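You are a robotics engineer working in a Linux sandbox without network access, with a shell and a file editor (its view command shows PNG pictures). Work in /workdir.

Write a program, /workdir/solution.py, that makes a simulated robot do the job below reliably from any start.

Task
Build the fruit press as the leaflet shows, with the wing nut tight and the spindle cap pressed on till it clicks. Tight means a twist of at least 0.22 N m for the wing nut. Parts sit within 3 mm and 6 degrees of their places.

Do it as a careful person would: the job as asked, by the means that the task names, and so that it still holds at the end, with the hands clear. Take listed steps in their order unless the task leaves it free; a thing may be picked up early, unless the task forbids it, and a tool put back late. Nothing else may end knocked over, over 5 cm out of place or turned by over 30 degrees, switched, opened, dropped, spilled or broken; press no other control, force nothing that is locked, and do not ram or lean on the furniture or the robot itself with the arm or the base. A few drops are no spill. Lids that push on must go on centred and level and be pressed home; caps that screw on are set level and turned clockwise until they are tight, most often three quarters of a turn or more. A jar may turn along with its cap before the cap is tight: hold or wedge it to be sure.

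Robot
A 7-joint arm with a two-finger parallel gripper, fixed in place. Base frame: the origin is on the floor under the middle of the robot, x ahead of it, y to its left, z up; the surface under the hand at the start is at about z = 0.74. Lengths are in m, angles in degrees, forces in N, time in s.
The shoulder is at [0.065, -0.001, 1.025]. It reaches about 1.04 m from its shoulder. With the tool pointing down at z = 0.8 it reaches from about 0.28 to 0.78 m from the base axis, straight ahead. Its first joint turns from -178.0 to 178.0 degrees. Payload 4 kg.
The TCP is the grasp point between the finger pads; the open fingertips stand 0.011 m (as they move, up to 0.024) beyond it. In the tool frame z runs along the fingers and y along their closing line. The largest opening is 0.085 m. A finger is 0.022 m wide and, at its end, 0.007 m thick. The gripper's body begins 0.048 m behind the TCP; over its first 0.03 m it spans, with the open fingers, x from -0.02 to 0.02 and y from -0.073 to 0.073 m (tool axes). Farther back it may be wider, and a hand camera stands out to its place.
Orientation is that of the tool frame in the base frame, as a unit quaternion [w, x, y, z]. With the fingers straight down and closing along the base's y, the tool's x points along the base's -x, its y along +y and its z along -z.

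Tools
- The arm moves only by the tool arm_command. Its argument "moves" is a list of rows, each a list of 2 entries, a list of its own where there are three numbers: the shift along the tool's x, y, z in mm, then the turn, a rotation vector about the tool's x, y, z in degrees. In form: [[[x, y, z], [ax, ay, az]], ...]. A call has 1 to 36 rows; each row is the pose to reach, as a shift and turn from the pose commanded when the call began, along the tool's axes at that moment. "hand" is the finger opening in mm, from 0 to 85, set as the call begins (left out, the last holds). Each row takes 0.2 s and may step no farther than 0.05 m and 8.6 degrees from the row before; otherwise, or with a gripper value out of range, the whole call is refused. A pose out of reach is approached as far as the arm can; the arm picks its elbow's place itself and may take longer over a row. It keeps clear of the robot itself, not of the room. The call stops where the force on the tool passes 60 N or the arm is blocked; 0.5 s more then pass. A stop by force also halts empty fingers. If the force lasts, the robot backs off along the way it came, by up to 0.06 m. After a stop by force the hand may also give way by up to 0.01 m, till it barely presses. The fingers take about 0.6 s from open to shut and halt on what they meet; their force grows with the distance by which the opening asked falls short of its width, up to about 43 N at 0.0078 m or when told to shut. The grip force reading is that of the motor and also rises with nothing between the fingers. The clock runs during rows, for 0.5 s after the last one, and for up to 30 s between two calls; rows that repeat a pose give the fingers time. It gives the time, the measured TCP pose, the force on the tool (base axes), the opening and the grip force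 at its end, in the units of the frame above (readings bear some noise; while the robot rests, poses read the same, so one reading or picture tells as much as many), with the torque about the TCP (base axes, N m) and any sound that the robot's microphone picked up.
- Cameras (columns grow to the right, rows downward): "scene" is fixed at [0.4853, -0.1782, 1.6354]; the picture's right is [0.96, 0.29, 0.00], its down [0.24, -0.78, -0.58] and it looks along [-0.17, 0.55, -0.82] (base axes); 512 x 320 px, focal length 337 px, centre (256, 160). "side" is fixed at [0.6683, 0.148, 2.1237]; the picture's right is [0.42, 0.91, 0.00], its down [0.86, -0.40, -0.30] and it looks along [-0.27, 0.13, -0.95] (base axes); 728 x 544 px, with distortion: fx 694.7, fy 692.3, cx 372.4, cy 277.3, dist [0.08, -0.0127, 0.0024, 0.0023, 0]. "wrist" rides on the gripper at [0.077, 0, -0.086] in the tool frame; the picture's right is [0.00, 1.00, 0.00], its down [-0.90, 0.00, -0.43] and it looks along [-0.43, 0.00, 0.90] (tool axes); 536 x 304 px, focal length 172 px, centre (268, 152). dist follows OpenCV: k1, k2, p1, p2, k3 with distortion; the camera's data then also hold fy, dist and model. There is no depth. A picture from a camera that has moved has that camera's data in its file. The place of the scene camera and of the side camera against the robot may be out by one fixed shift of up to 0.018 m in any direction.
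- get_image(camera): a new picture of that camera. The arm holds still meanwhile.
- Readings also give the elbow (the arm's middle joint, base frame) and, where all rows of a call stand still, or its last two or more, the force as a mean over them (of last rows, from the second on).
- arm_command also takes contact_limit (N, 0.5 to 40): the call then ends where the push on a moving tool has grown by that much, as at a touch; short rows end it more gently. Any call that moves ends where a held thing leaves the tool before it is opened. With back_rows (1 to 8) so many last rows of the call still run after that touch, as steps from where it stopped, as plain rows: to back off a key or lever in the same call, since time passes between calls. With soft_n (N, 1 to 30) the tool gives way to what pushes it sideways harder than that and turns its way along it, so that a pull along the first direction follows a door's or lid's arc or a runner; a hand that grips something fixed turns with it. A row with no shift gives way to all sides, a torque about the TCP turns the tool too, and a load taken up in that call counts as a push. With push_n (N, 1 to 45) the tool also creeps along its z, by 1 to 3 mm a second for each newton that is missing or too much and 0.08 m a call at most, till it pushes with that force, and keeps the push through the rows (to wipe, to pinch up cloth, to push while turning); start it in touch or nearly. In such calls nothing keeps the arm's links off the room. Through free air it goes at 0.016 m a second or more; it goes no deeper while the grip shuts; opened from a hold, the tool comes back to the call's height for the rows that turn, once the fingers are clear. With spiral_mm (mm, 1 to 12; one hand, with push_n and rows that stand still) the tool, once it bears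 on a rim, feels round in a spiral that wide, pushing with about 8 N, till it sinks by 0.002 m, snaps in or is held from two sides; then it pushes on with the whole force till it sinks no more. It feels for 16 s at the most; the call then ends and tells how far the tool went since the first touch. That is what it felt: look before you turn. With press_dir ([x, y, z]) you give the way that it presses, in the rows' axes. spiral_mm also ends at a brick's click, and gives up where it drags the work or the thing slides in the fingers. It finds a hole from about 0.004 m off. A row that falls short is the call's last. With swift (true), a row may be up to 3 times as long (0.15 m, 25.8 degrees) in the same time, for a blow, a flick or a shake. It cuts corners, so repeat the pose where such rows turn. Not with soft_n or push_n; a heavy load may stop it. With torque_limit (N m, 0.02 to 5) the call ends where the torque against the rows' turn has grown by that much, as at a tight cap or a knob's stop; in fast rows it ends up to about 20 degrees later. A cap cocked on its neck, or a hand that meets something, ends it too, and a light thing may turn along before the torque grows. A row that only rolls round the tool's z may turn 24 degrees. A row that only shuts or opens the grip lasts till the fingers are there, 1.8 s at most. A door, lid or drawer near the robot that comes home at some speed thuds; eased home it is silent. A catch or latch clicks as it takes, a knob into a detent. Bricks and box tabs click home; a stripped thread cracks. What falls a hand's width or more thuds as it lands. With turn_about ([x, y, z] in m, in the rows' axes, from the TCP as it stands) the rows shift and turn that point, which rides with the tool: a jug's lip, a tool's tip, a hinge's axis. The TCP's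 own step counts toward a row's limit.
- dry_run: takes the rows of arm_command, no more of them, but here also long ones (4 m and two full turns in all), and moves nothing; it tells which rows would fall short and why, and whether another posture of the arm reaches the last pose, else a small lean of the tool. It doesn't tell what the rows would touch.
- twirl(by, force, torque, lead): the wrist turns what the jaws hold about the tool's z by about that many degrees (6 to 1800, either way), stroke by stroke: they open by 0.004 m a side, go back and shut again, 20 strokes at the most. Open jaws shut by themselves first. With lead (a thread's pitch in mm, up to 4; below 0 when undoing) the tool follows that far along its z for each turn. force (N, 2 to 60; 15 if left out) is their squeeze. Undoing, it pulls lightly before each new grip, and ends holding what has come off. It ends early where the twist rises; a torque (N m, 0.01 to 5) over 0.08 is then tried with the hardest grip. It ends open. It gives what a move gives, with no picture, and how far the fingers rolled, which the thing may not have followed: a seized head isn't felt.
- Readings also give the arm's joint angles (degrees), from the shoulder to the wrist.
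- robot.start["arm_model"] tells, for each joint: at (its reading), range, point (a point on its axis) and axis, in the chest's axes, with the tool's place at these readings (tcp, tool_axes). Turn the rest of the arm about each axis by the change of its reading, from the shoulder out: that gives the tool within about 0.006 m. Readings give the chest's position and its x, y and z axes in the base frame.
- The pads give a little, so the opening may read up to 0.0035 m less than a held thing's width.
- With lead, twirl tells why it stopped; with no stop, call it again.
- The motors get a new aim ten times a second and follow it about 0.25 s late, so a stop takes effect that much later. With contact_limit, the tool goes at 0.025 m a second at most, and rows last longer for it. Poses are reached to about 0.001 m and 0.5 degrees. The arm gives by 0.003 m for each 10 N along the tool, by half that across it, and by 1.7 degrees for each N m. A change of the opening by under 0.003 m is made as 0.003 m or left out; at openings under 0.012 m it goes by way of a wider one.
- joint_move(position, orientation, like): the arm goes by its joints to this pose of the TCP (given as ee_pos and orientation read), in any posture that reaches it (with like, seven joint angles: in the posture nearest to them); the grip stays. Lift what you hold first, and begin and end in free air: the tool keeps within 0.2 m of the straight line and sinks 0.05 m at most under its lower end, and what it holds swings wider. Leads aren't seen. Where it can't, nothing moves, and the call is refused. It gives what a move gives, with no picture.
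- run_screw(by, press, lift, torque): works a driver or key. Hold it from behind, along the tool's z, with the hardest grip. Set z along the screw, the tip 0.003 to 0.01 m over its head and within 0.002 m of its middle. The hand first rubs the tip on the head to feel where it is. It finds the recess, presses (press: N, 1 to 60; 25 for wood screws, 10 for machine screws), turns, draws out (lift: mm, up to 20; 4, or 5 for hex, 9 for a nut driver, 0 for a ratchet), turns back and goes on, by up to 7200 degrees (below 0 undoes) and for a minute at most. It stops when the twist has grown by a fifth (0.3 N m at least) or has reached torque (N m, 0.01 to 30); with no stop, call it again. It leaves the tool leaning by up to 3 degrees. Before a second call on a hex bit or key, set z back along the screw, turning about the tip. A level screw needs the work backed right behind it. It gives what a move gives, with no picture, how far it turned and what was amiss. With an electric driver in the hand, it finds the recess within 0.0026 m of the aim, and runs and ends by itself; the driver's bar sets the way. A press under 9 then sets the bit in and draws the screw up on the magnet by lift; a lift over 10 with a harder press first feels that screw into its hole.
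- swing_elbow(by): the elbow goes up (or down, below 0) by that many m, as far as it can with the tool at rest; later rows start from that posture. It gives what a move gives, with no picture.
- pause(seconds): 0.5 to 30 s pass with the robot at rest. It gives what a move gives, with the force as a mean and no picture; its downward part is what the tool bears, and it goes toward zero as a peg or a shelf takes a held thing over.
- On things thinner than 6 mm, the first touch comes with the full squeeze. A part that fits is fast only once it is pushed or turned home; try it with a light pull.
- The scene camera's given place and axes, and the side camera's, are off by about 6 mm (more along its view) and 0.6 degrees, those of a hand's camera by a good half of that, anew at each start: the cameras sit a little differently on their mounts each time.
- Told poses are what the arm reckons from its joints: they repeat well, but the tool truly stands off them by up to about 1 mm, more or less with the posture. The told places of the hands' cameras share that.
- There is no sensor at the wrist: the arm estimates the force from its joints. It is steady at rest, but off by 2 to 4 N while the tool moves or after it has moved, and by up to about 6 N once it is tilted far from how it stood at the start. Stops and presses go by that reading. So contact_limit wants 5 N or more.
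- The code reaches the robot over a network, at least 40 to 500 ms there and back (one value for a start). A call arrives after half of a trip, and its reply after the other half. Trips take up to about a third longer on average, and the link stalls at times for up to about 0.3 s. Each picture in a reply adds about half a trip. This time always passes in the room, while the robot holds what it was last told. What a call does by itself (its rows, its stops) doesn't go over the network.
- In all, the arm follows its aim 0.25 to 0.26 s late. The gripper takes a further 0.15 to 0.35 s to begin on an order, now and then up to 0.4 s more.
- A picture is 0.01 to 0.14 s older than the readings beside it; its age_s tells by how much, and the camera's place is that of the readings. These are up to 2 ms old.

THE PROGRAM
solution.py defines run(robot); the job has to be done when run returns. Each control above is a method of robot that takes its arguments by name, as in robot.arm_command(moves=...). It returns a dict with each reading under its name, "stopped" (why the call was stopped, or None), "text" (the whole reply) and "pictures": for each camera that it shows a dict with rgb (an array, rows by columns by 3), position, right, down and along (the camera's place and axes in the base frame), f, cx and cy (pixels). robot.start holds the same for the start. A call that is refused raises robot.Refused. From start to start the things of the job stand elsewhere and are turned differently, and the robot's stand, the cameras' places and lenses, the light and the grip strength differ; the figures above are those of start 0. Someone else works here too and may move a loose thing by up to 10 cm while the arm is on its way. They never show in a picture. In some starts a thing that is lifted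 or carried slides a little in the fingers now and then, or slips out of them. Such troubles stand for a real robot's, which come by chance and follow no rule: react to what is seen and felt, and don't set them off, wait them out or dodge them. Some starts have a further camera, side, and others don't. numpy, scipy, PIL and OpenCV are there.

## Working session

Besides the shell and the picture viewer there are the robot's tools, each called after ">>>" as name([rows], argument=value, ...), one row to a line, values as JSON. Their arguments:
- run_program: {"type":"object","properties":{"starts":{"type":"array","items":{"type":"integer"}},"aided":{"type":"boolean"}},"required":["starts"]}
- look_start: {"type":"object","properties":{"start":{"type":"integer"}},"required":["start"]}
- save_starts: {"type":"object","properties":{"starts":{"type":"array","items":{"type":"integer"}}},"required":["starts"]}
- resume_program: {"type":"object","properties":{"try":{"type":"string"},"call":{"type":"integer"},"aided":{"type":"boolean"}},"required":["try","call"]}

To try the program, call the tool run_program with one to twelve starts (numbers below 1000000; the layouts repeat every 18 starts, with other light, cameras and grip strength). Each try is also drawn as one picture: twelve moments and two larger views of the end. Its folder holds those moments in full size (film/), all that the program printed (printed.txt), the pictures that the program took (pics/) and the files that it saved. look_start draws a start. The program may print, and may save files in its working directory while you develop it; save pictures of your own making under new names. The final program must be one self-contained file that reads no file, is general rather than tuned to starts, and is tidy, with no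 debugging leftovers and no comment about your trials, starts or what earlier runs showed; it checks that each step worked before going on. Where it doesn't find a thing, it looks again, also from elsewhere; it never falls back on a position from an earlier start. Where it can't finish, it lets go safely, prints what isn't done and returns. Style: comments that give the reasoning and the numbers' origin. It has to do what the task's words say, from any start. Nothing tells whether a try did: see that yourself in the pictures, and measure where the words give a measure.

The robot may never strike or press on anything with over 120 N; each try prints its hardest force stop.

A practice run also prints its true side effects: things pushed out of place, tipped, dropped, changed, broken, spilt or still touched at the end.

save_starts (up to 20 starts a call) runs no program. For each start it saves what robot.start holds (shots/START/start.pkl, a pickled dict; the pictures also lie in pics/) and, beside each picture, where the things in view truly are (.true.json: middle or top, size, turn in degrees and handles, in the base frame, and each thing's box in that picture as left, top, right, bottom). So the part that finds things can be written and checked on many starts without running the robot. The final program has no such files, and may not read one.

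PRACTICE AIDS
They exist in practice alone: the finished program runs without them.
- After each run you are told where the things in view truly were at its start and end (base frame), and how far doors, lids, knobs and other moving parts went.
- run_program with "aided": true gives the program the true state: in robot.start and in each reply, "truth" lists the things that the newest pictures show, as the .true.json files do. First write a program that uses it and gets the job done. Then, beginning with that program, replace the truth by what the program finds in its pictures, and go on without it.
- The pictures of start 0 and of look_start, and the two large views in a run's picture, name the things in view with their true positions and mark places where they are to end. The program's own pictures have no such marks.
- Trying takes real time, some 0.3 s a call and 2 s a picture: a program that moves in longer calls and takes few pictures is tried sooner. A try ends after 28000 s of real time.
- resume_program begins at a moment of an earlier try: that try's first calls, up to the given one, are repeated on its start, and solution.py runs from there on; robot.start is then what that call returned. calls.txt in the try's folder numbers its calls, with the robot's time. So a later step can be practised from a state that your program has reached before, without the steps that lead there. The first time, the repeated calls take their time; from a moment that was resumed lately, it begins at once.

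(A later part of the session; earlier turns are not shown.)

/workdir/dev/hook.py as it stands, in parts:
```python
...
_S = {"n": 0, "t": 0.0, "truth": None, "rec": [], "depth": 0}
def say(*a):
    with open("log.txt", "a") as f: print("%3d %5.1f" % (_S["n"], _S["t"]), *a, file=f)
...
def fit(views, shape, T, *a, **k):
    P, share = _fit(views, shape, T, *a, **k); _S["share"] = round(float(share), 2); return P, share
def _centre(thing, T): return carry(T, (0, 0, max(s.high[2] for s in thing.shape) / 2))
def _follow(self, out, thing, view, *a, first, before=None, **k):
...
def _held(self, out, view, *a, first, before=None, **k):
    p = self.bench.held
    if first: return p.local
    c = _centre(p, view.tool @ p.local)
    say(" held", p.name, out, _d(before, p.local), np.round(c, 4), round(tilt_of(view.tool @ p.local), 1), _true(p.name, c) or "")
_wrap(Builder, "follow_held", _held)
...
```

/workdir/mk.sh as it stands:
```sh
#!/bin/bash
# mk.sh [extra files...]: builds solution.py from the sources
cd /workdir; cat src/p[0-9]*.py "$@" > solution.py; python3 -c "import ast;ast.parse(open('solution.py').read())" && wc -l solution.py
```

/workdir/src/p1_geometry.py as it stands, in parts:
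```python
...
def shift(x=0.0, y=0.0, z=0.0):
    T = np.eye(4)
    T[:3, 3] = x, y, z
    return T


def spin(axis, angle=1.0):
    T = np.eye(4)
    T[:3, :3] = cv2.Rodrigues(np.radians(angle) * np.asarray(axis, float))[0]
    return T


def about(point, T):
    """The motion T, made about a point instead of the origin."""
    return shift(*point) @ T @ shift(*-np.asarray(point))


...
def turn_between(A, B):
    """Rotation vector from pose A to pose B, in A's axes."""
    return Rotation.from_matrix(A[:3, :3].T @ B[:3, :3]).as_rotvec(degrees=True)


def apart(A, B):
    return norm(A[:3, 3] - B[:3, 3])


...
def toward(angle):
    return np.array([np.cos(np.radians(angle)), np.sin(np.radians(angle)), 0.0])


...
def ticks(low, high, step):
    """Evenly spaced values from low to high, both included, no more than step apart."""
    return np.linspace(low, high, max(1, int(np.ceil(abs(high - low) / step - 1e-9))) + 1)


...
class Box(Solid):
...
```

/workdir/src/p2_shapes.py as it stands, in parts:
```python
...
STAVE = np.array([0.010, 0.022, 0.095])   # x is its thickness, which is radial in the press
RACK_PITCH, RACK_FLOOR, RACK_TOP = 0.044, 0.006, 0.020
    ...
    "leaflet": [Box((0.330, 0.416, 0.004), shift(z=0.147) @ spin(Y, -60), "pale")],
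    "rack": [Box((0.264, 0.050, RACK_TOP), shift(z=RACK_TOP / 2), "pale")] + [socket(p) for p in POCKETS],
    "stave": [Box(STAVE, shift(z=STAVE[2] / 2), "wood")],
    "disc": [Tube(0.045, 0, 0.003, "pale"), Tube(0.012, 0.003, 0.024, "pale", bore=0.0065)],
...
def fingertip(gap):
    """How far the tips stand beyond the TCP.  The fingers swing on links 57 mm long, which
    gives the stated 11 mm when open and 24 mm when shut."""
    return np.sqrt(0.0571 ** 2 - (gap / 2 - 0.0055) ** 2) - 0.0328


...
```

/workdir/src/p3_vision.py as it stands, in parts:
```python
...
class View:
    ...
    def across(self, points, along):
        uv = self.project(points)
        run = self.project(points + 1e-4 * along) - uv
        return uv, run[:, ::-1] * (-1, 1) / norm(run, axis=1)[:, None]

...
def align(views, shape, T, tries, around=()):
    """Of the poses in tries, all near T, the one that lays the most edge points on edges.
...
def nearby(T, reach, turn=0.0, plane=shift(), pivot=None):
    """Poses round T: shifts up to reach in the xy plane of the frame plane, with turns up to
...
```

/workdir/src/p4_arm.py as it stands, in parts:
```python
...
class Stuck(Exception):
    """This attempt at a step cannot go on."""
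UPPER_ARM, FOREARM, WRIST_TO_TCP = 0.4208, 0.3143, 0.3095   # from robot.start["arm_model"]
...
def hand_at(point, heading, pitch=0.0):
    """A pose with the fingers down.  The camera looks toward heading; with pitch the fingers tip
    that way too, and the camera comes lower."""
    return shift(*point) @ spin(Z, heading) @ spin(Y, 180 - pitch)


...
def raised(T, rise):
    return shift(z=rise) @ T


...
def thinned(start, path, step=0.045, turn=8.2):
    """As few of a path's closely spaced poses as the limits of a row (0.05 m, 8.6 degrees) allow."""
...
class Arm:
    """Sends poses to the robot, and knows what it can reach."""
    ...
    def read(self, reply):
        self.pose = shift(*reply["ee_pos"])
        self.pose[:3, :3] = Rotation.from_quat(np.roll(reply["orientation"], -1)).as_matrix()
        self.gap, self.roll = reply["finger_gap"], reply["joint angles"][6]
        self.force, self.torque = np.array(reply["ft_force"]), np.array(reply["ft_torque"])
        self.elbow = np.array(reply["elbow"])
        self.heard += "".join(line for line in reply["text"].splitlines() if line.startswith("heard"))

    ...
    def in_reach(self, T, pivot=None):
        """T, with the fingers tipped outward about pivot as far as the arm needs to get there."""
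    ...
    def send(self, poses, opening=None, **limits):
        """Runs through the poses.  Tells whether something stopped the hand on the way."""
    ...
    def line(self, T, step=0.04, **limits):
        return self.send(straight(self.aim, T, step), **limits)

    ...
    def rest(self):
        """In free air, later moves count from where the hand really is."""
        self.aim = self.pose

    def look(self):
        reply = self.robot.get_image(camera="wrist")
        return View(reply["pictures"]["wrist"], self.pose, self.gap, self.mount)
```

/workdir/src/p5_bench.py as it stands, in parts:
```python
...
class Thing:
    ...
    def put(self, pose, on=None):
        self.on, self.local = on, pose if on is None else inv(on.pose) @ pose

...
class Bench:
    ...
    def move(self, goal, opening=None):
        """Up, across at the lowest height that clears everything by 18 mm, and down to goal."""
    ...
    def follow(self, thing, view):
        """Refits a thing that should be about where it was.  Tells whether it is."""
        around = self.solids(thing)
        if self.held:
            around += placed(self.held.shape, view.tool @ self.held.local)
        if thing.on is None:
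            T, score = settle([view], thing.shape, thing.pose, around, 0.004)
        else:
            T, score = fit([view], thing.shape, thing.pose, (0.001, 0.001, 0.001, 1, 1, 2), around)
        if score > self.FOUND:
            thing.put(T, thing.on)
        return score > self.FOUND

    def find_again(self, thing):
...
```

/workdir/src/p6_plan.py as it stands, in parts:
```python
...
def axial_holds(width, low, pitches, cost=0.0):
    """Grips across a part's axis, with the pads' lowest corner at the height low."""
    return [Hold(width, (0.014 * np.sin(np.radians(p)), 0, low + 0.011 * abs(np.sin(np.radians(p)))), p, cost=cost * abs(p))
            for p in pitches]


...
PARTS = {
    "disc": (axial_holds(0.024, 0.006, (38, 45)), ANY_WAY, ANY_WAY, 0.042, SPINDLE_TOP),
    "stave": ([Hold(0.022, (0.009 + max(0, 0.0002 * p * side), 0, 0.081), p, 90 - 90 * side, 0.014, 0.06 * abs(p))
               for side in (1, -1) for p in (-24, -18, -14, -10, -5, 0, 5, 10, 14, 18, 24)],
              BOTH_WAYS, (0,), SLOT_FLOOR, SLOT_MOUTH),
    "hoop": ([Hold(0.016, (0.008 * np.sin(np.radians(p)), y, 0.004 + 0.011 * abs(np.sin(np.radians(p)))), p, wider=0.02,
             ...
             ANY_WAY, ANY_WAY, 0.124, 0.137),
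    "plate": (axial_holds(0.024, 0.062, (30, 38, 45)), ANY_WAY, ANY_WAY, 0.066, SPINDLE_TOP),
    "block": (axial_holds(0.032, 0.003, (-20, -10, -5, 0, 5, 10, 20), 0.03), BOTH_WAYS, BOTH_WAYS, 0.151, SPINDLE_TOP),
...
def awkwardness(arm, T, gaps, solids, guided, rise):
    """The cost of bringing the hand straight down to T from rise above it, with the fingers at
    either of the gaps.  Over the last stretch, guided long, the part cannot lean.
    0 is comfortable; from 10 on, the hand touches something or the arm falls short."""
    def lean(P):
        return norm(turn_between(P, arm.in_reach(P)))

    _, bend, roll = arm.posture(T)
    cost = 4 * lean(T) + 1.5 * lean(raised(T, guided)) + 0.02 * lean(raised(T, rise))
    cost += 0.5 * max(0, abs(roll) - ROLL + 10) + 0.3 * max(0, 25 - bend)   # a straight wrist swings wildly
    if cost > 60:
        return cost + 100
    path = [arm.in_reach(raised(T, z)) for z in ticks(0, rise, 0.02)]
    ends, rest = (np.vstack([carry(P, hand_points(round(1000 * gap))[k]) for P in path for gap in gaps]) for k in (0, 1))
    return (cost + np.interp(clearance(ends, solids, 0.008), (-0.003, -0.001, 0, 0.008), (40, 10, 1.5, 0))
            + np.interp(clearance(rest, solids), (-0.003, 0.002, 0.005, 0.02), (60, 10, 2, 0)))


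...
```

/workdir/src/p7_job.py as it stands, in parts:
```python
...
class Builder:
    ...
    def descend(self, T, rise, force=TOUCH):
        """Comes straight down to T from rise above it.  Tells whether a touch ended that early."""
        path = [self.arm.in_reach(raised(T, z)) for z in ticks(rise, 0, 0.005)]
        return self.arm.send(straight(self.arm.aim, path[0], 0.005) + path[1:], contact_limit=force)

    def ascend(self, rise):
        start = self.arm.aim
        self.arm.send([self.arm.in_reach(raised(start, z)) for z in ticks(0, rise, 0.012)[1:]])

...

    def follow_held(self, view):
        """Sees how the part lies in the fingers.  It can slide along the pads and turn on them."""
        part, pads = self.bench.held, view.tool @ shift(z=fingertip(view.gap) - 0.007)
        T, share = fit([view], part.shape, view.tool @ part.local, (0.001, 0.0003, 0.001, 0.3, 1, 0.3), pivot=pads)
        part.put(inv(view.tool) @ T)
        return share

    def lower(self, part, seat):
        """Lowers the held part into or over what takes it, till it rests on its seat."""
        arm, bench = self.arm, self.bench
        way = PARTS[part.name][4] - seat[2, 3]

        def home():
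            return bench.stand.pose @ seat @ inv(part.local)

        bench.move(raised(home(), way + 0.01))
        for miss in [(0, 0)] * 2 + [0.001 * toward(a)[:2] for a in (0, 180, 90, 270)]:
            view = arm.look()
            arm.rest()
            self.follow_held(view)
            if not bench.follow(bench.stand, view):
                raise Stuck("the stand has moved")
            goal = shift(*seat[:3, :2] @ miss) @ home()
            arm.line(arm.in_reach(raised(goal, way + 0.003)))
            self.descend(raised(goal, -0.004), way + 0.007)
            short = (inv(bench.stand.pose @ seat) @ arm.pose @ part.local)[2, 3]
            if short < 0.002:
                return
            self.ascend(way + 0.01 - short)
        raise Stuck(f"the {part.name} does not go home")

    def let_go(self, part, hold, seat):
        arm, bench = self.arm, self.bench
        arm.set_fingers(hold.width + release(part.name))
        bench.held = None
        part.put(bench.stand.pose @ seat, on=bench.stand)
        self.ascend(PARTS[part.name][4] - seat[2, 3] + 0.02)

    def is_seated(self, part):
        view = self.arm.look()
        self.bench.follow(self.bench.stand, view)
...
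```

View /workdir/v/a.png

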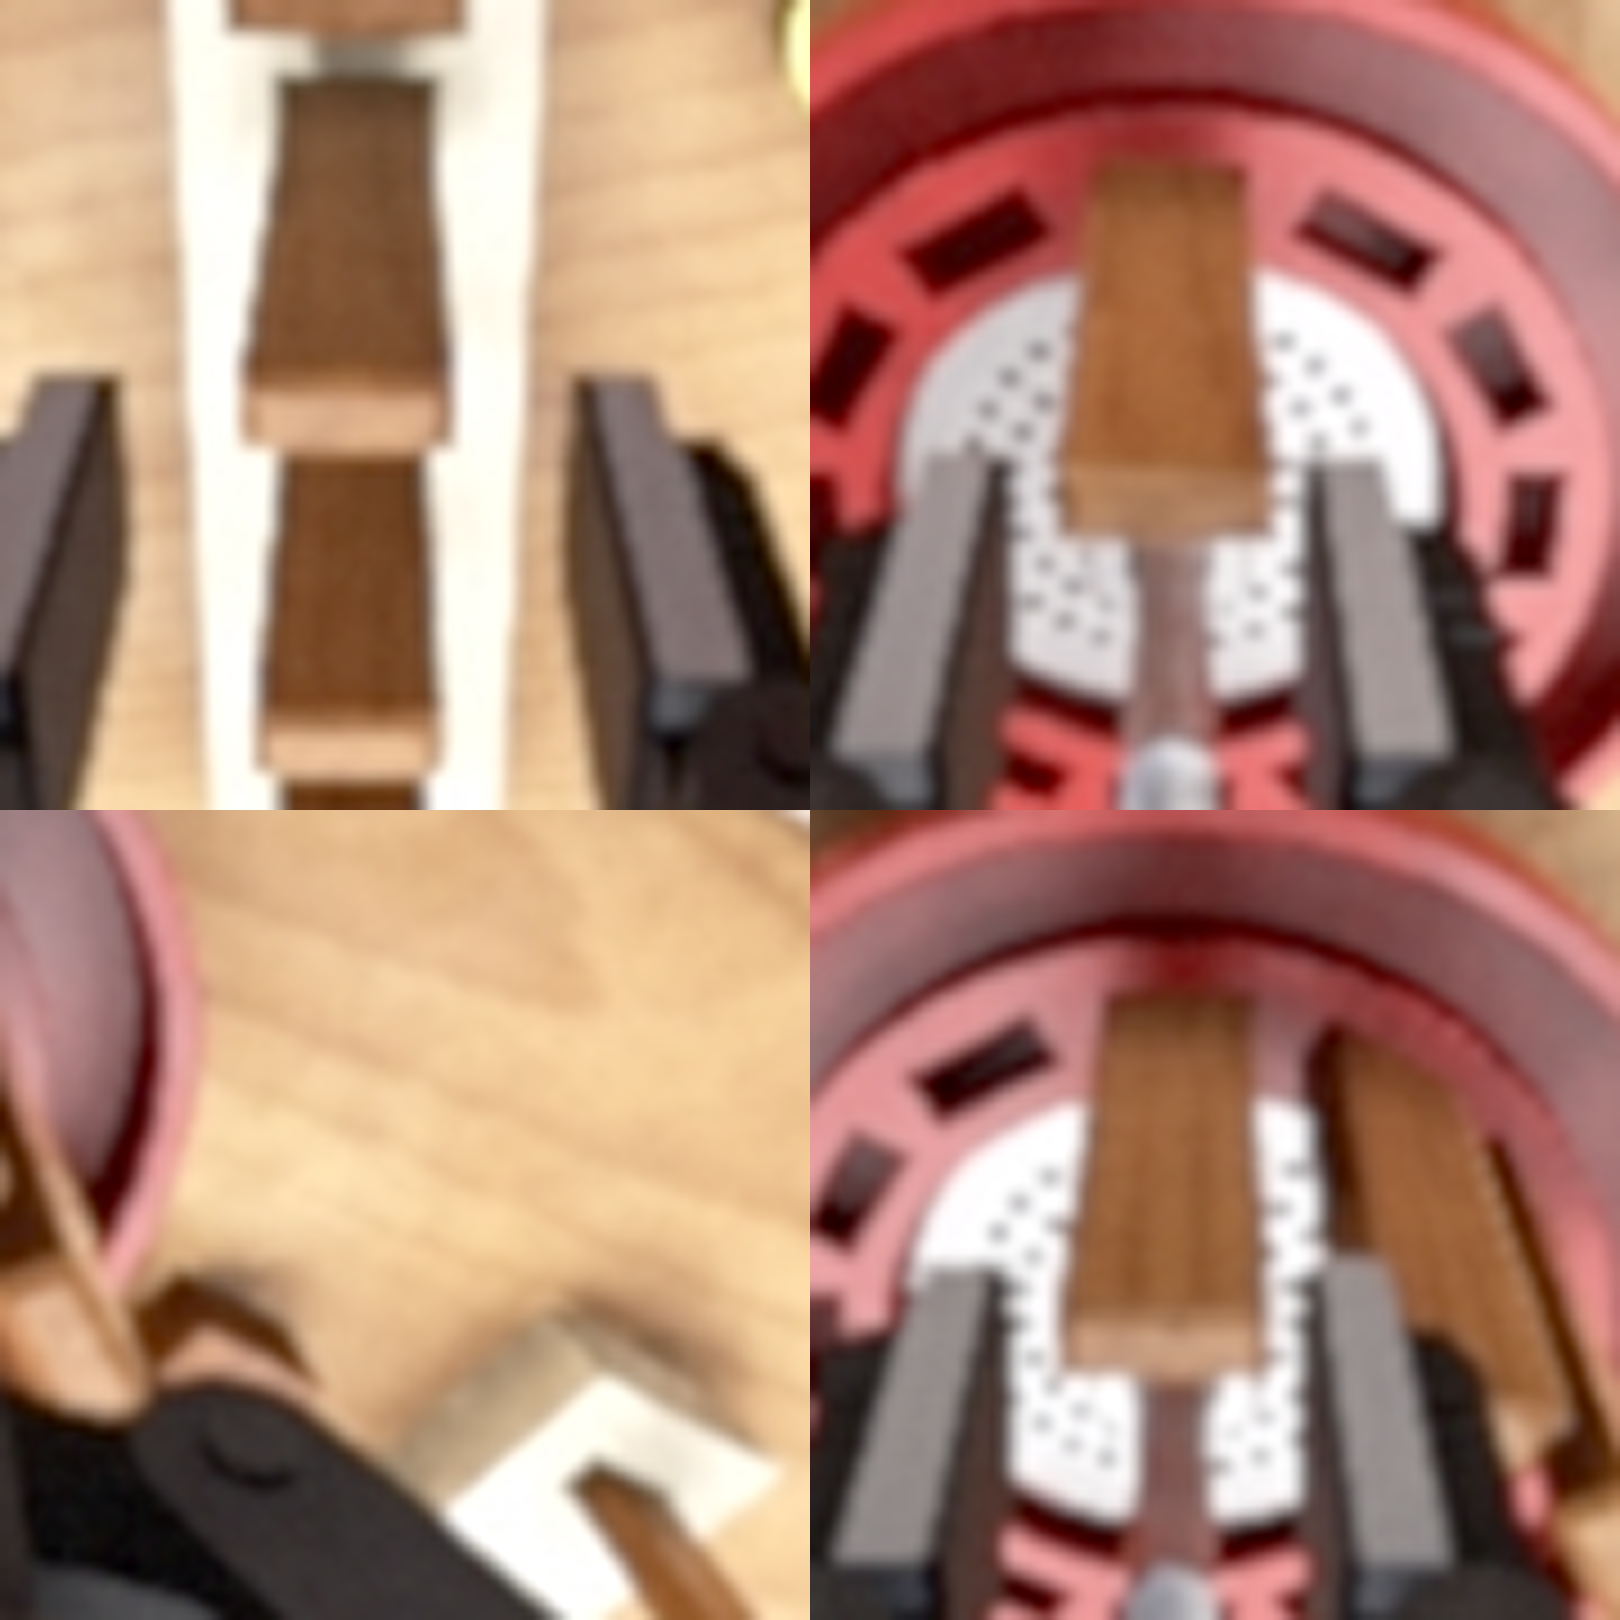

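```bash
cd /workdir && sed -n '/^ 43 /,/^107 /p' runs/016_start0/log.txt | grep -v "follow\|SEATED\|PLAN" | cut -c1-200 | sed 's/contact_limit/cl/' | head -70
```

```text
 44 129.6    send 33 0.036  [0.1575, 0.634, 0.8831] err [-0.4, -0.5, -0.8] 0.2 F [-0.4, -0.4, 0.0] Tz -0.08 gap 0.0365 d0.663 j6 75/75 j7 -44/-46 j3 -4 
 46 132.3    send 8 None {'cl': 9} [0.1564, 0.6332, 0.8509] err [0.1, -0.2, -0.1] 0.2 F [0.3, -0.7, 1.7] Tz -0.01 gap 0.0365 d0.652 j6 69/69 j7 -45/-46 j3 -4 
 47 133.7    send 1 0  [0.1564, 0.6332, 0.8509] err [0.1, -0.2, -0.1] 0.2 F [0.4, -0.7, 1.9] Tz 0.0 gap 0.022 d0.652 j6 69/69 j7 -45/-46 j3 -4 
 48 134.8    send 2 None  [0.1564, 0.6336, 0.8755] err [0.1, 0.2, 0.5] 0.1 F [1.3, 0.0, -1.9] Tz 0.02 gap 0.022 d0.657 j6 72/72 j7 -45/-46 j3 -4 
 49 140.7    send 25 None  [0.3938, 0.4408, 0.91] err [-0.5, -0.7, -0.7] 0.0 F [-0.6, -1.1, 0.1] Tz 0.01 gap 0.022 d0.586 j6 65/66 j7 -98/-93 j3 9 
 50 140.7  held stave 0.7407407407407407 ([0.3, 0.5, -1.2], [0.2, -0.1, -0.1]) [0.3878 0.4473 0.8513] 0.2 ([0.388, 0.447, 0.85], -135.0, 1, [0.803, 0.898])
 51 142.2    send 1 None  [0.3955, 0.4412, 0.9055] err [0.8, 0.5, 0.6] 0.4 F [-0.4, -0.3, 0.5] Tz -0.03 gap 0.022 d0.588 j6 66/66 j7 -98/-93 j3 9 
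 52 144.1    send 6 None {'cl': 9} [0.3951, 0.4414, 0.8892] err [0.4, 0.7, 5.3] 0.4 F [-0.2, -1.9, 8.7] Tz 0.08 gap 0.022 d0.583 j6 63/64 j7 -98/-93 j3 9 
 53 145.9    send 1 0.024  [0.3949, 0.4413, 0.8893] err [0.2, 0.6, 5.4] 0.4 F [0.9, -0.3, 1.5] Tz 0.05 gap 0.0236 d0.582 j6 63/64 j7 -98/-93 j3 9 
 54 147.3    send 3 None  [0.3948, 0.4412, 0.9192] err [0.1, 0.5, 1.3] 0.2 F [0.4, 0.0, -2.0] Tz -0.02 gap 0.0236 d0.592 j6 67/68 j7 -98/-93 j3 9 
 56 153.2    send 22 0.036  [0.1242, 0.608, 0.8844] err [0.7, 0.9, 0.5] 0.1 F [-0.5, -0.6, 2.4] Tz 0.08 gap 0.0357 d0.635 j6 70/70 j7 -47/-51 j3 -9 
 58 156.0    send 8 None {'cl': 9} [0.1207, 0.6069, 0.8514] err [-0.5, 0.2, 0.1] 0.1 F [0.8, -0.1, 1.0] Tz -0.01 gap 0.0357 d0.622 j6 64/65 j7 -48/-53 j3 -8 
 59 157.4    send 1 0  [0.1205, 0.6068, 0.8522] err [-0.7, 0.1, 0.9] 0.1 F [0.2, 0.1, 0.6] Tz 0.09 gap 0.022 d0.622 j6 64/65 j7 -48/-53 j3 -8 
 60 158.5    send 2 None  [0.1206, 0.6072, 0.8763] err [-0.6, 0.5, 1.0] 0.1 F [-0.1, -0.8, -2.2] Tz -0.01 gap 0.022 d0.628 j6 67/68 j7 -48/-52 j3 -9 
 61 163.8    send 22 None  [0.4123, 0.4708, 0.9101] err [-0.1, -0.2, -0.6] 0.3 F [0.6, -1.2, 0.6] Tz 0.01 gap 0.022 d0.619 j6 70/70 j7 -68/-67 j3 1 
 62 163.8  held stave 0.8090909090909091 ([0.3, 0.6, -0.3], [0.4, 0.3, -0.0]) [0.404  0.4733 0.8523] 0.7 ([0.404, 0.473, 0.852], -104.0, 1, [0.804, 0.899])
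 63 165.3    send 1 None  [0.4113, 0.4718, 0.9039] err [-0.2, 0.2, -0.2] 0.2 F [0.7, -1.0, 0.5] Tz 0.05 gap 0.022 d0.620 j6 70/70 j7 -68/-68 j3 1 
 64 167.7    send 6 None {'cl': 9} [0.4113, 0.4716, 0.8881] err [-0.2, -0.0, 5.0] 0.2 F [-0.9, -0.4, 2.1] Tz -0.12 gap 0.022 d0.615 j6 68/68 j7 -68/-68 j3 1 ['stopped in row 6: the force on
 65 169.2    send 1 0.024  [0.4113, 0.4716, 0.888] err [0.0, 0.0, -0.1] 0.0 F [-0.8, -0.4, 1.7] Tz -0.11 gap 0.0236 d0.615 j6 68/68 j7 -68/-68 j3 1 
 66 170.5    send 3 None  [0.4107, 0.4713, 0.9221] err [-0.6, -0.3, 0.0] 0.0 F [0.3, 0.0, -1.2] Tz 0.0 gap 0.0236 d0.625 j6 72/72 j7 -68/-68 j3 1 
 68 175.0    send 15 0.036  [0.1934, 0.6604, 0.8821] err [0.3, 0.5, -1.8] 0.3 F [0.0, 0.6, -0.2] Tz 0.04 gap 0.0357 d0.695 j6 82/82 j7 -42/-44 j3 -7 
 70 177.8    send 8 None {'cl': 9} [0.191, 0.6604, 0.8513] err [-0.1, 0.3, 0.1] 0.3 F [0.4, -0.2, 1.5] Tz 0.06 gap 0.0357 d0.683 j6 75/75 j7 -42/-45 j3 -7 
 71 179.3    send 1 0  [0.191, 0.6604, 0.8518] err [-0.1, 0.3, 0.6] 0.3 F [0.5, -0.2, 1.8] Tz 0.06 gap 0.022 d0.683 j6 75/75 j7 -42/-45 j3 -7 
 72 180.5    send 2 None  [0.1911, 0.6599, 0.8766] err [-0.0, -0.2, 1.4] 0.3 F [1.1, -0.8, -2.1] Tz 0.0 gap 0.022 d0.687 j6 78/79 j7 -42/-45 j3 -7 
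 73 184.9    send 17 None  [0.4122, 0.5048, 0.9113] err [0.2, -1.2, 0.6] 0.3 F [-0.2, 0.3, 0.5] Tz 0.06 gap 0.022 d0.647 j6 75/75 j7 -40/-42 j3 -4 
 74 184.9  held stave 0.8240740740740741 ([-0.2, 0.5, -1.1], [0.3, -0.3, -0.0]) [0.4029 0.5023 0.8527] 0.2 ([0.404, 0.503, 0.853], -74.0, 1, [0.806, 0.901])
 75 186.4    send 1 None  [0.4131, 0.507, 0.9046] err [0.1, 1.2, -0.2] 0.5 F [0.4, -0.2, 1.3] Tz -0.03 gap 0.022 d0.647 j6 74/74 j7 -40/-42 j3 -4 
 76 188.2    send 6 None {'cl': 9} [0.4126, 0.5069, 0.8995] err [-0.4, 1.1, 15.7] 0.4 F [0.3, -0.6, 0.5] Tz 0.12 gap 0.022 d0.645 j6 73/73 j7 -40/-42 j3 -4 ['stopped in row 5: the force on 
 77 189.3    send 2 None  [0.4124, 0.5067, 0.9116] err [-0.2, -0.2, -0.2] 0.1 F [-0.7, -0.5, -2.0] Tz 0.04 gap 0.022 d0.648 j6 75/75 j7 -40/-42 j3 -4 
 78 189.3  held stave 0.8703703703703703 ([-1.6, -0.4, -0.8], [-0.3, 0.4, 0.0]) [0.402  0.5039 0.8522] 0.1 ([0.404, 0.504, 0.854], -75.0, 2, [0.806, 0.902])
 79 190.7    send 1 None  [0.4148, 0.5065, 0.9061] err [0.9, 0.2, 0.5] 0.5 F [-0.6, 0.4, 0.0] Tz -0.06 gap 0.022 d0.646 j6 74/73 j7 -39/-41 j3 -4 
 80 192.7    send 6 None {'cl': 9} [0.414, 0.5065, 0.8875] err [0.1, 0.2, 2.9] 0.5 F [-0.9, -1.6, 5.5] Tz 0.0 gap 0.022 d0.642 j6 71/71 j7 -39/-41 j3 -4 
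 81 194.6    send 1 0.024  [0.4138, 0.5063, 0.8875] err [-0.1, -0.0, 2.9] 0.5 F [1.2, -0.4, 0.8] Tz 0.02 gap 0.0236 d0.641 j6 71/71 j7 -39/-41 j3 -4 
 82 195.9    send 3 None  [0.4142, 0.5066, 0.9194] err [0.3, 0.3, 0.8] 0.5 F [-0.1, -0.2, -1.3] Tz -0.08 gap 0.0236 d0.650 j6 76/76 j7 -39/-41 j3 -4 
 84 199.9    send 12 0.036  [0.4982, 0.2902, 0.8836] err [1.1, 0.8, -0.3] 0.3 F [0.6, -0.6, 0.1] Tz -0.05 gap 0.0357 d0.553 j6 59/59 j7 11/5 j3 -11 
 86 202.7    send 8 None {'cl': 9} [0.4961, 0.2873, 0.8512] err [-0.2, -0.9, -0.0] 0.3 F [0.2, -0.1, 1.9] Tz 0.0 gap 0.0357 d0.534 j6 52/52 j7 12/5 j3 -11 
 87 204.3    send 1 0  [0.4959, 0.2883, 0.8516] err [-0.4, 0.1, 0.4] 0.4 F [0.6, -0.7, 2.4] Tz -0.02 gap 0.022 d0.535 j6 52/52 j7 12/5 j3 -11 
 88 205.4    send 2 None  [0.4959, 0.2872, 0.8751] err [-0.4, -1.0, -0.1] 0.3 F [0.5, -0.8, -2.2] Tz -0.03 gap 0.022 d0.541 j6 55/56 j7 12/5 j3 -11 
 89 209.7    send 17 None  [0.3943, 0.5348, 0.911] err [-0.9, -0.8, 0.3] 0.3 F [0.2, 0.5, -0.2] Tz -0.05 gap 0.022 d0.659 j6 76/76 j7 -13/-18 j3 -11 
 90 209.7  held stave 0.8425925925925926 ([0.9, 0.3, -1.0], [0.2, -0.4, -0.0]) [0.3884 0.5291 0.8524] 0.6 ([0.388, 0.53, 0.852], -45.0, 0, [0.804, 0.899])
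 91 211.1    send 1 None  [0.3951, 0.5362, 0.9045] err [0.5, 0.2, -0.2] 0.4 F [0.2, -0.7, -0.6] Tz 0.03 gap 0.022 d0.662 j6 77/77 j7 -13/-17 j3 -11 
 92 212.8    send 6 None {'cl': 9} [0.3947, 0.5359, 0.9005] err [0.1, -0.1, 16.8] 0.4 F [-0.9, -0.1, 0.1] Tz 0.02 gap 0.022 d0.661 j6 77/77 j7 -13/-17 j3 -11 ['stopped in row 5: the force o
 93 213.7    send 1 None  [0.3951, 0.5355, 0.9126] err [0.4, -0.4, 0.9] 0.2 F [-0.9, -0.9, -1.2] Tz -0.09 gap 0.022 d0.664 j6 78/78 j7 -13/-17 j3 -11 
 94 213.7  held stave 0.8518518518518519 ([-1.0, -0.3, -1.0], [-0.1, 0.4, -0.0]) [0.3885 0.5286 0.8531] 0.5 ([0.389, 0.529, 0.853], -45.0, 1, [0.805, 0.901])
 95 215.2    send 1 None  [0.3942, 0.5369, 0.9049] err [-0.3, 0.7, -0.8] 0.1 F [0.4, -0.6, -0.3] Tz -0.02 gap 0.022 d0.660 j6 76/76 j7 -13/-18 j3 -11 
 96 217.0    send 6 None {'cl': 9} [0.3944, 0.5369, 0.9006] err [-0.1, 0.7, 15.9] 0.1 F [-0.1, 0.9, -1.1] Tz -0.08 gap 0.022 d0.659 j6 76/76 j7 -13/-18 j3 -11 ['stopped in row 5: the force 
 97 218.2    send 2 None  [0.3942, 0.5373, 0.9131] err [-0.2, 0.4, 0.4] 0.1 F [0.5, -0.5, -1.5] Tz -0.03 gap 0.022 d0.662 j6 77/78 j7 -13/-18 j3 -11 
 98 218.2  held stave 0.87 ([-1.5, -0.6, -0.3], [-0.1, 0.5, 0.0]) [0.3875 0.5298 0.8532] 0.5 ([0.388, 0.531, 0.854], -45.0, 2, [0.806, 0.901])
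 99 219.6    send 1 None  [0.3948, 0.537, 0.9064] err [0.1, -0.7, 0.3] 0.4 F [-0.5, -0.3, 0.1] Tz 0.02 gap 0.022 d0.659 j6 76/76 j7 -13/-17 j3 -11 
100 221.4    send 6 None {'cl': 9} [0.3952, 0.5371, 0.9006] err [0.5, -0.6, 15.5] 0.3 F [-0.3, 0.1, 0.2] Tz -0.1 gap 0.022 d0.658 j6 75/75 j7 -13/-17 j3 -11 ['stopped in row 5: the force on
101 222.6    send 2 None  [0.3949, 0.5375, 0.9138] err [-0.3, 0.4, 0.7] 0.1 F [0.3, -0.4, -1.4] Tz -0.04 gap 0.022 d0.661 j6 77/77 j7 -13/-17 j3 -11 
102 222.6  held stave 0.9 ([-1.3, 0.1, 0.0], [0.0, 0.8, -0.0]) [0.3876 0.5301 0.8539] 1.1 ([0.388, 0.531, 0.854], -45.0, 2, [0.807, 0.902])
103 224.0    send 1 None  [0.3939, 0.5353, 0.9065] err [-0.7, -0.4, 0.2] 0.4 F [-0.5, 0.3, -0.9] Tz -0.03 gap 0.022 d0.654 j6 74/74 j7 -13/-18 j3 -11 
104 225.9    send 6 None {'cl': 9} [0.3947, 0.5359, 0.8887] err [0.1, 0.2, 3.4] 0.2 F [-0.1, -1.1, 6.7] Tz -0.03 gap 0.022 d0.649 j6 71/72 j7 -13/-18 j3 -11 
105 227.8    send 1 0.024  [0.3946, 0.536, 0.8888] err [0.0, 0.3, 3.5] 0.3 F [0.8, -0.6, 1.0] Tz -0.02 gap 0.0236 d0.649 j6 72/72 j7 -13/-18 j3 -11 
106 229.1    send 3 None  [0.3943, 0.5351, 0.9192] err [-0.3, -0.6, -0.1] 0.3 F [0.9, -0.8, -2.1] Tz -0.03 gap 0.0236 d0.657 j6 76/76 j7 -13/-18 j3 -11 
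```

```bash
cd /workdir && cat > dev/e14.py <<'EOF'

def run(robot):
    np.set_printoptions(suppress=True, linewidth=220, precision=2)
    a=Arm(robot); f=open('log.txt','w')
    T=hand_at((0.35,0.4,1.08),40)
    a.send(thinned(a.aim,a.across(a.aim,T)))
    def rep(tag,moves,**k):
        E=[]
        for P in moves:
            a.send(P,**k); E.append(np.r_[1e3*(a.pose-a.aim)[:3,3],turn_between(a.aim,a.pose)])
        E=np.array(E); print(tag,'rms',E.std(0),'mean',E.mean(0),'step',np.diff(E,axis=0).std(0),file=f); print(E[:6],file=f); f.flush()
    rep('plain7',[[raised(T,0.007*(k%2))] for k in range(14)])
    rep('cl7',[[raised(T,0.007*(k%2))] for k in range(14)],contact_limit=9)
    rep('still',[[T] for k in range(8)])
    rep('plain1',[[shift(0.001*(k%2))@T] for k in range(14)])
    rep('cl1',[[shift(0.001*(k%2))@T] for k in range(14)],contact_limit=9)
    rep('cl20',[[raised(T,z) for z in ticks(0.02*(1-k%2),0.02*(k%2),0.005)[1:]] for k in range(1,13)],contact_limit=9)
    rep('plain20',[[raised(T,z) for z in ticks(0.02*(1-k%2),0.02*(k%2),0.005)[1:]] for k in range(1,13)])
    rep('plain20one',[[raised(T,0.02*(k%2))] for k in range(1,13)])
    rep('plain7+hold',[[raised(T,0.007*(k%2))]*4 for k in range(12)])
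EOF
./mk.sh dev/e14.py
```

```text
1268 solution.py
```

>>> run_program(starts=[0], aided=true)

```text
start 0: the program ran to its end; ended at 131 s after 113 calls; force stops 0; side effects: none; picture: runs/017_start0/film.png
truly, at the start (base frame, m): press stand middle [0.337, 0.479, 0.847], turned -45.0 degrees; drain disc middle [0.146, 0.418, 0.752], turned -35.0 degrees; pressing plate middle [0.551, 0.105, 0.782], turned -156.0 degrees; basket hoop middle [0.061, 0.736, 0.748], turned -133.0 degrees; pressing block middle [0.426, 0.34, 0.75], turned -136.0 degrees; thrust collar middle [0.205, 0.57, 0.745], turned -10.0 degrees; oak stave middle [0.22, 0.682, 0.793], turned -53.0 degrees; oak stave middle [0.491, 0.283, 0.793], turned -45.0 degrees; oak stave middle [0.115, 0.602, 0.793], turned -53.0 degrees; oak stave middle [0.397, 0.19, 0.793], turned -45.0 degrees; oak stave middle [0.522, 0.314, 0.793], turned -45.0 degrees; oak stave middle [0.15, 0.629, 0.793], turned -53.0 degrees; oak stave middle [0.428, 0.221, 0.793], turned -45.0 degrees; oak stave middle [0.045, 0.549, 0.793], turned -53.0 degrees; oak stave middle [0.185, 0.656, 0.793], turned -53.0 degrees; oak stave middle [0.459, 0.252, 0.793], turned -45.0 degrees
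truly, at the end (base frame, m): press stand middle [0.337, 0.479, 0.847], turned -45.0 degrees; drain disc middle [0.146, 0.418, 0.752], turned -35.0 degrees; pressing plate middle [0.551, 0.105, 0.782], turned -156.0 degrees; basket hoop middle [0.061, 0.736, 0.748], turned -133.0 degrees; pressing block middle [0.426, 0.34, 0.75], turned -136.0 degrees; thrust collar middle [0.205, 0.57, 0.745], turned -10.0 degrees; oak stave middle [0.22, 0.682, 0.793], turned -53.0 degrees; oak stave middle [0.491, 0.283, 0.793], turned -45.0 degrees; oak stave middle [0.115, 0.602, 0.793], turned -53.0 degrees; oak stave middle [0.397, 0.19, 0.793], turned -45.0 degrees; oak stave middle [0.522, 0.314, 0.793], turned -45.0 degrees; oak stave middle [0.15, 0.629, 0.793], turned -53.0 degrees; oak stave middle [0.428, 0.221, 0.793], turned -45.0 degrees; oak stave middle [0.045, 0.549, 0.793], turned -53.0 degrees; oak stave middle [0.185, 0.656, 0.793], turned -53.0 degrees; oak stave middle [0.459, 0.252, 0.793], turned -45.0 degrees
```

```bash
cd /workdir && cat runs/017_start0/log.txt
```

```text
plain7 rms [0.23 0.25 0.39 0.05 0.02 0.  ] mean [-0.01 -0.13  0.13 -0.13 -0.17 -0.13] step [0.26 0.32 0.64 0.1  0.04 0.  ]
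[[ 0.3  -0.7  -0.2  -0.18 -0.19 -0.13]
 [ 0.2   0.    0.6  -0.18 -0.19 -0.13]
 [ 0.4   0.2   0.2  -0.07 -0.15 -0.13]
 [-0.2  -0.1   0.1  -0.18 -0.19 -0.13]
 [ 0.    0.1  -0.3  -0.07 -0.15 -0.13]
 [-0.2  -0.2   0.8  -0.18 -0.19 -0.13]]
cl7 rms [0.27 0.29 0.39 0.05 0.02 0.  ] mean [-0.1  -0.24 -0.09 -0.12 -0.17 -0.13] step [0.36 0.31 0.68 0.11 0.04 0.  ]
[[ 0.5   0.1  -0.5  -0.07 -0.15 -0.13]
 [-0.2  -0.2   0.4  -0.18 -0.19 -0.13]
 [-0.1  -0.1  -0.7  -0.07 -0.15 -0.13]
 [-0.2  -0.5   0.1  -0.18 -0.19 -0.13]
 [-0.4  -0.4   0.3  -0.07 -0.15 -0.13]
 [ 0.1  -0.4   0.1  -0.18 -0.19 -0.13]]
still rms [0.   0.05 0.   0.04 0.01 0.  ] mean [-0.2   0.04  0.4  -0.16 -0.18 -0.13] step [0.   0.05 0.   0.04 0.01 0.  ]
[[-0.2   0.    0.4  -0.07 -0.15 -0.13]
 [-0.2   0.    0.4  -0.18 -0.19 -0.13]
 [-0.2   0.    0.4  -0.18 -0.19 -0.13]
 [-0.2   0.1   0.4  -0.18 -0.19 -0.13]
 [-0.2   0.1   0.4  -0.18 -0.19 -0.13]
 [-0.2   0.1   0.4  -0.18 -0.19 -0.13]]
plain1 rms [0.13 0.15 0.23 0.05 0.02 0.  ] mean [-0.09  0.16  0.11 -0.12 -0.17 -0.13] step [0.18 0.22 0.29 0.11 0.04 0.  ]
[[-0.2   0.    0.4  -0.18 -0.19 -0.13]
 [-0.2   0.3   0.4  -0.07 -0.15 -0.13]
 [-0.2   0.2   0.6  -0.18 -0.19 -0.13]
 [ 0.2   0.2  -0.1  -0.07 -0.15 -0.13]
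 [-0.1   0.    0.   -0.18 -0.19 -0.13]
 [-0.1   0.2   0.1  -0.07 -0.15 -0.13]]
cl1 rms [0.17 0.34 0.19 0.05 0.02 0.  ] mean [-0.12  0.04  0.31 -0.13 -0.17 -0.13] step [0.23 0.53 0.28 0.1  0.04 0.  ]
[[-0.3   0.1   0.2  -0.18 -0.19 -0.13]
 [ 0.    0.2   0.1  -0.07 -0.15 -0.13]
 [-0.1   0.2   0.2  -0.18 -0.19 -0.13]
 [ 0.    0.2   0.2  -0.07 -0.15 -0.13]
 [-0.3   0.1   0.1  -0.18 -0.19 -0.13]
 [-0.3   0.3   0.3  -0.07 -0.15 -0.13]]
cl20 rms [0.28 0.16 0.35 0.06 0.06 0.04] mean [ 0.08 -0.02  0.27  0.   -0.06  0.  ] step [0.41 0.25 0.66 0.06 0.12 0.04]
[[ 0.5   0.1   0.6  -0.18 -0.19 -0.13]
 [ 0.4  -0.1  -0.3   0.    0.    0.01]
 [-0.2  -0.1   1.1   0.04 -0.11  0.01]
 [ 0.3  -0.2   0.1   0.    0.    0.01]
 [-0.3   0.1   0.1   0.04 -0.11  0.01]
 [ 0.1  -0.2   0.    0.    0.    0.01]]
plain20 rms [0.3  0.25 0.41 0.02 0.05 0.  ] mean [ 0.07 -0.1   0.07  0.02 -0.05  0.01] step [0.41 0.36 0.77 0.04 0.11 0.  ]
[[-0.1  -0.4   0.6   0.04 -0.11  0.01]
 [ 0.8   0.   -0.5   0.    0.    0.01]
 [ 0.1  -0.3   0.5   0.04 -0.11  0.01]
 [ 0.4  -0.3   0.    0.    0.    0.01]
 [ 0.1  -0.1   0.6   0.04 -0.11  0.01]
 [ 0.3  -0.2  -0.6   0.    0.    0.01]]
plain20one rms [0.26 0.25 0.27 0.05 0.05 0.  ] mean [ 0.08 -0.38  0.23 -0.   -0.04  0.01] step [0.34 0.4  0.38 0.07 0.09 0.  ]
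[[ 0.   -0.5   0.6   0.04 -0.11  0.01]
 [ 0.   -0.1  -0.1   0.    0.    0.01]
 [ 0.3  -0.7  -0.2  -0.11 -0.04  0.01]
 [-0.1  -0.4   0.3   0.    0.    0.01]
 [ 0.    0.1  -0.1   0.04 -0.11  0.01]
 [ 0.   -0.3   0.5   0.    0.    0.01]]
plain7+hold rms [0.2  0.3  0.27 0.02 0.05 0.  ] mean [ 0.2  -0.11  0.02  0.03 -0.08  0.01] step [0.13 0.32 0.51 0.03 0.07 0.  ]
[[ 0.5  -0.6   0.3   0.04 -0.11  0.01]
 [ 0.5   0.2  -0.3   0.    0.    0.01]
 [ 0.3   0.2   0.6   0.04 -0.11  0.01]
 [ 0.3   0.2  -0.3   0.    0.    0.01]
 [ 0.2   0.1   0.    0.04 -0.11  0.01]
 [ 0.3   0.   -0.3   0.04 -0.11  0.01]]
```

```bash
cd /workdir && python3 - <<'EOF'
import re
def sub(f,a,b):
    s=open(f).read(); assert s.count(a)==1,(f,a,s.count(a)); open(f,'w').write(s.replace(a,b))
sub('src/p2_shapes.py','''    "stave": [Box(STAVE, shift(z=STAVE[2] / 2), "wood")],''','''    "stave": [Box(STAVE - chamfer, shift(z=STAVE[2] / 2), "wood") for chamfer in ((0, 0, 0.006), (0.003, 0.003, 0))],''')
sub('src/p2_shapes.py','Box((0.264, 0.050, RACK_TOP)','Box((0.264, 0.053, RACK_TOP)')
sub('src/p5_bench.py','''        if score > self.FOUND:
            thing.put(T, thing.on)
        return score > self.FOUND
''','''        if score > 0.42:
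            thing.put(T, thing.on)
        return score > 0.42
''')
sub('src/p6_plan.py','''    if cost > 60:
''','''    cost += 40 * max(0, 0.28 - norm((T[:3, 3] - WRIST_TO_TCP * T[:3, 2] - arm.shoulder)[:2]))   # so does one near the base
    if cost > 60:
''')
sub('src/p6_plan.py','axial_holds(0.024, 0.006, (38, 45))','axial_holds(0.024, 0.006, (38, 45), 0.1)')
sub('src/p6_plan.py','axial_holds(0.024, 0.062, (30, 38, 45))','axial_holds(0.024, 0.062, (30, 38, 45), 0.05)')
s=open('src/p7_job.py').read()
a=s.index('    def follow_held'); b=s.index('    def let_go')
s=s[:a]+'''    def follow_held(self, view):
        """Sees how the part lies in the fingers.  It can slide along the pads and turn on them."""
        part, pads = self.bench.held, view.tool @ shift(z=fingertip(view.gap) - 0.007) @ spin(X, 90)
        T = view.tool @ part.local
        spread = (0.0007, 0.002, 0.0002, 0.3, 0.3, 2)
        tries = [T, align([view], part.shape, T, nearby(T, 0.006, 9, pads, pads[:3, 3]))]
        (T, share), (other, more) = (fit([view], part.shape, P, spread, pivot=pads) for P in tries)
        if more > share + 0.05:
            T, share = other, more
        part.put(inv(view.tool) @ T)
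        return share

    def lower(self, part, seat):
        """Lowers the held part into or over what takes it, till it rests on its seat."""
        arm, bench = self.arm, self.bench
        way = PARTS[part.name][4] - seat[2, 3]
        misses = [np.zeros(3)] * 2 + [0.001 * toward(a) for a in (0, 180, 90, 270)]
        bench.move(raised(bench.stand.pose @ seat @ inv(part.local), way + 0.01))
        for _ in range(12):
            view = arm.look()
            arm.rest()
            self.follow_held(view)
            if not bench.follow(bench.stand, view):
                raise Stuck("the stand has moved")
            home = bench.stand.pose @ seat @ shift(*misses[0])
            goal = home @ inv(part.local)
            hover = arm.in_reach(raised(goal, way + 0.01))
            if norm(turn_between(arm.aim, hover)) > 1.2 or apart(arm.aim, hover) > 0.006:
                arm.line(hover)
                continue
            # Each turn of the hand brings a new error of its own, so a small one is left as it is.
            goal = about(home[:3, 3], spin(hover[:3, :3] @ turn_between(hover, arm.aim))) @ goal
            self.descend(raised(goal, -0.003), way + 0.009)
            short = (inv(home) @ arm.pose @ part.local)[2, 3]
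            if short < 0.004:
                return
            self.ascend(way + 0.01 - short)
            misses.append(misses.pop(0))
        raise Stuck(f"the {part.name} does not go home")

'''+s[b:]
open('src/p7_job.py','w').write(s)
sub('dev/hook.py','''def _centre(thing, T)''','''_settle = settle
def settle(*a, **k):
    P, score = _settle(*a, **k); _S["share"] = (_S["share"], round(float(score), 2)); return P, score
def _centre(thing, T)''')
sub('dev/hook.py','say(" held", p.name, out,','say(" held", p.name, round(out, 2),')
EOF
./mk.sh dev/hook.py
cat > dev/lg.sh <<'EOF'
#!/bin/bash
# lg.sh run [pattern]: compact log
grep -v "   send" /workdir/runs/$1/log.txt | grep -E "${2:-.}" | cut -c1-${3:-190}
EOF
chmod +x dev/lg.sh
```

```text
1349 solution.py
```

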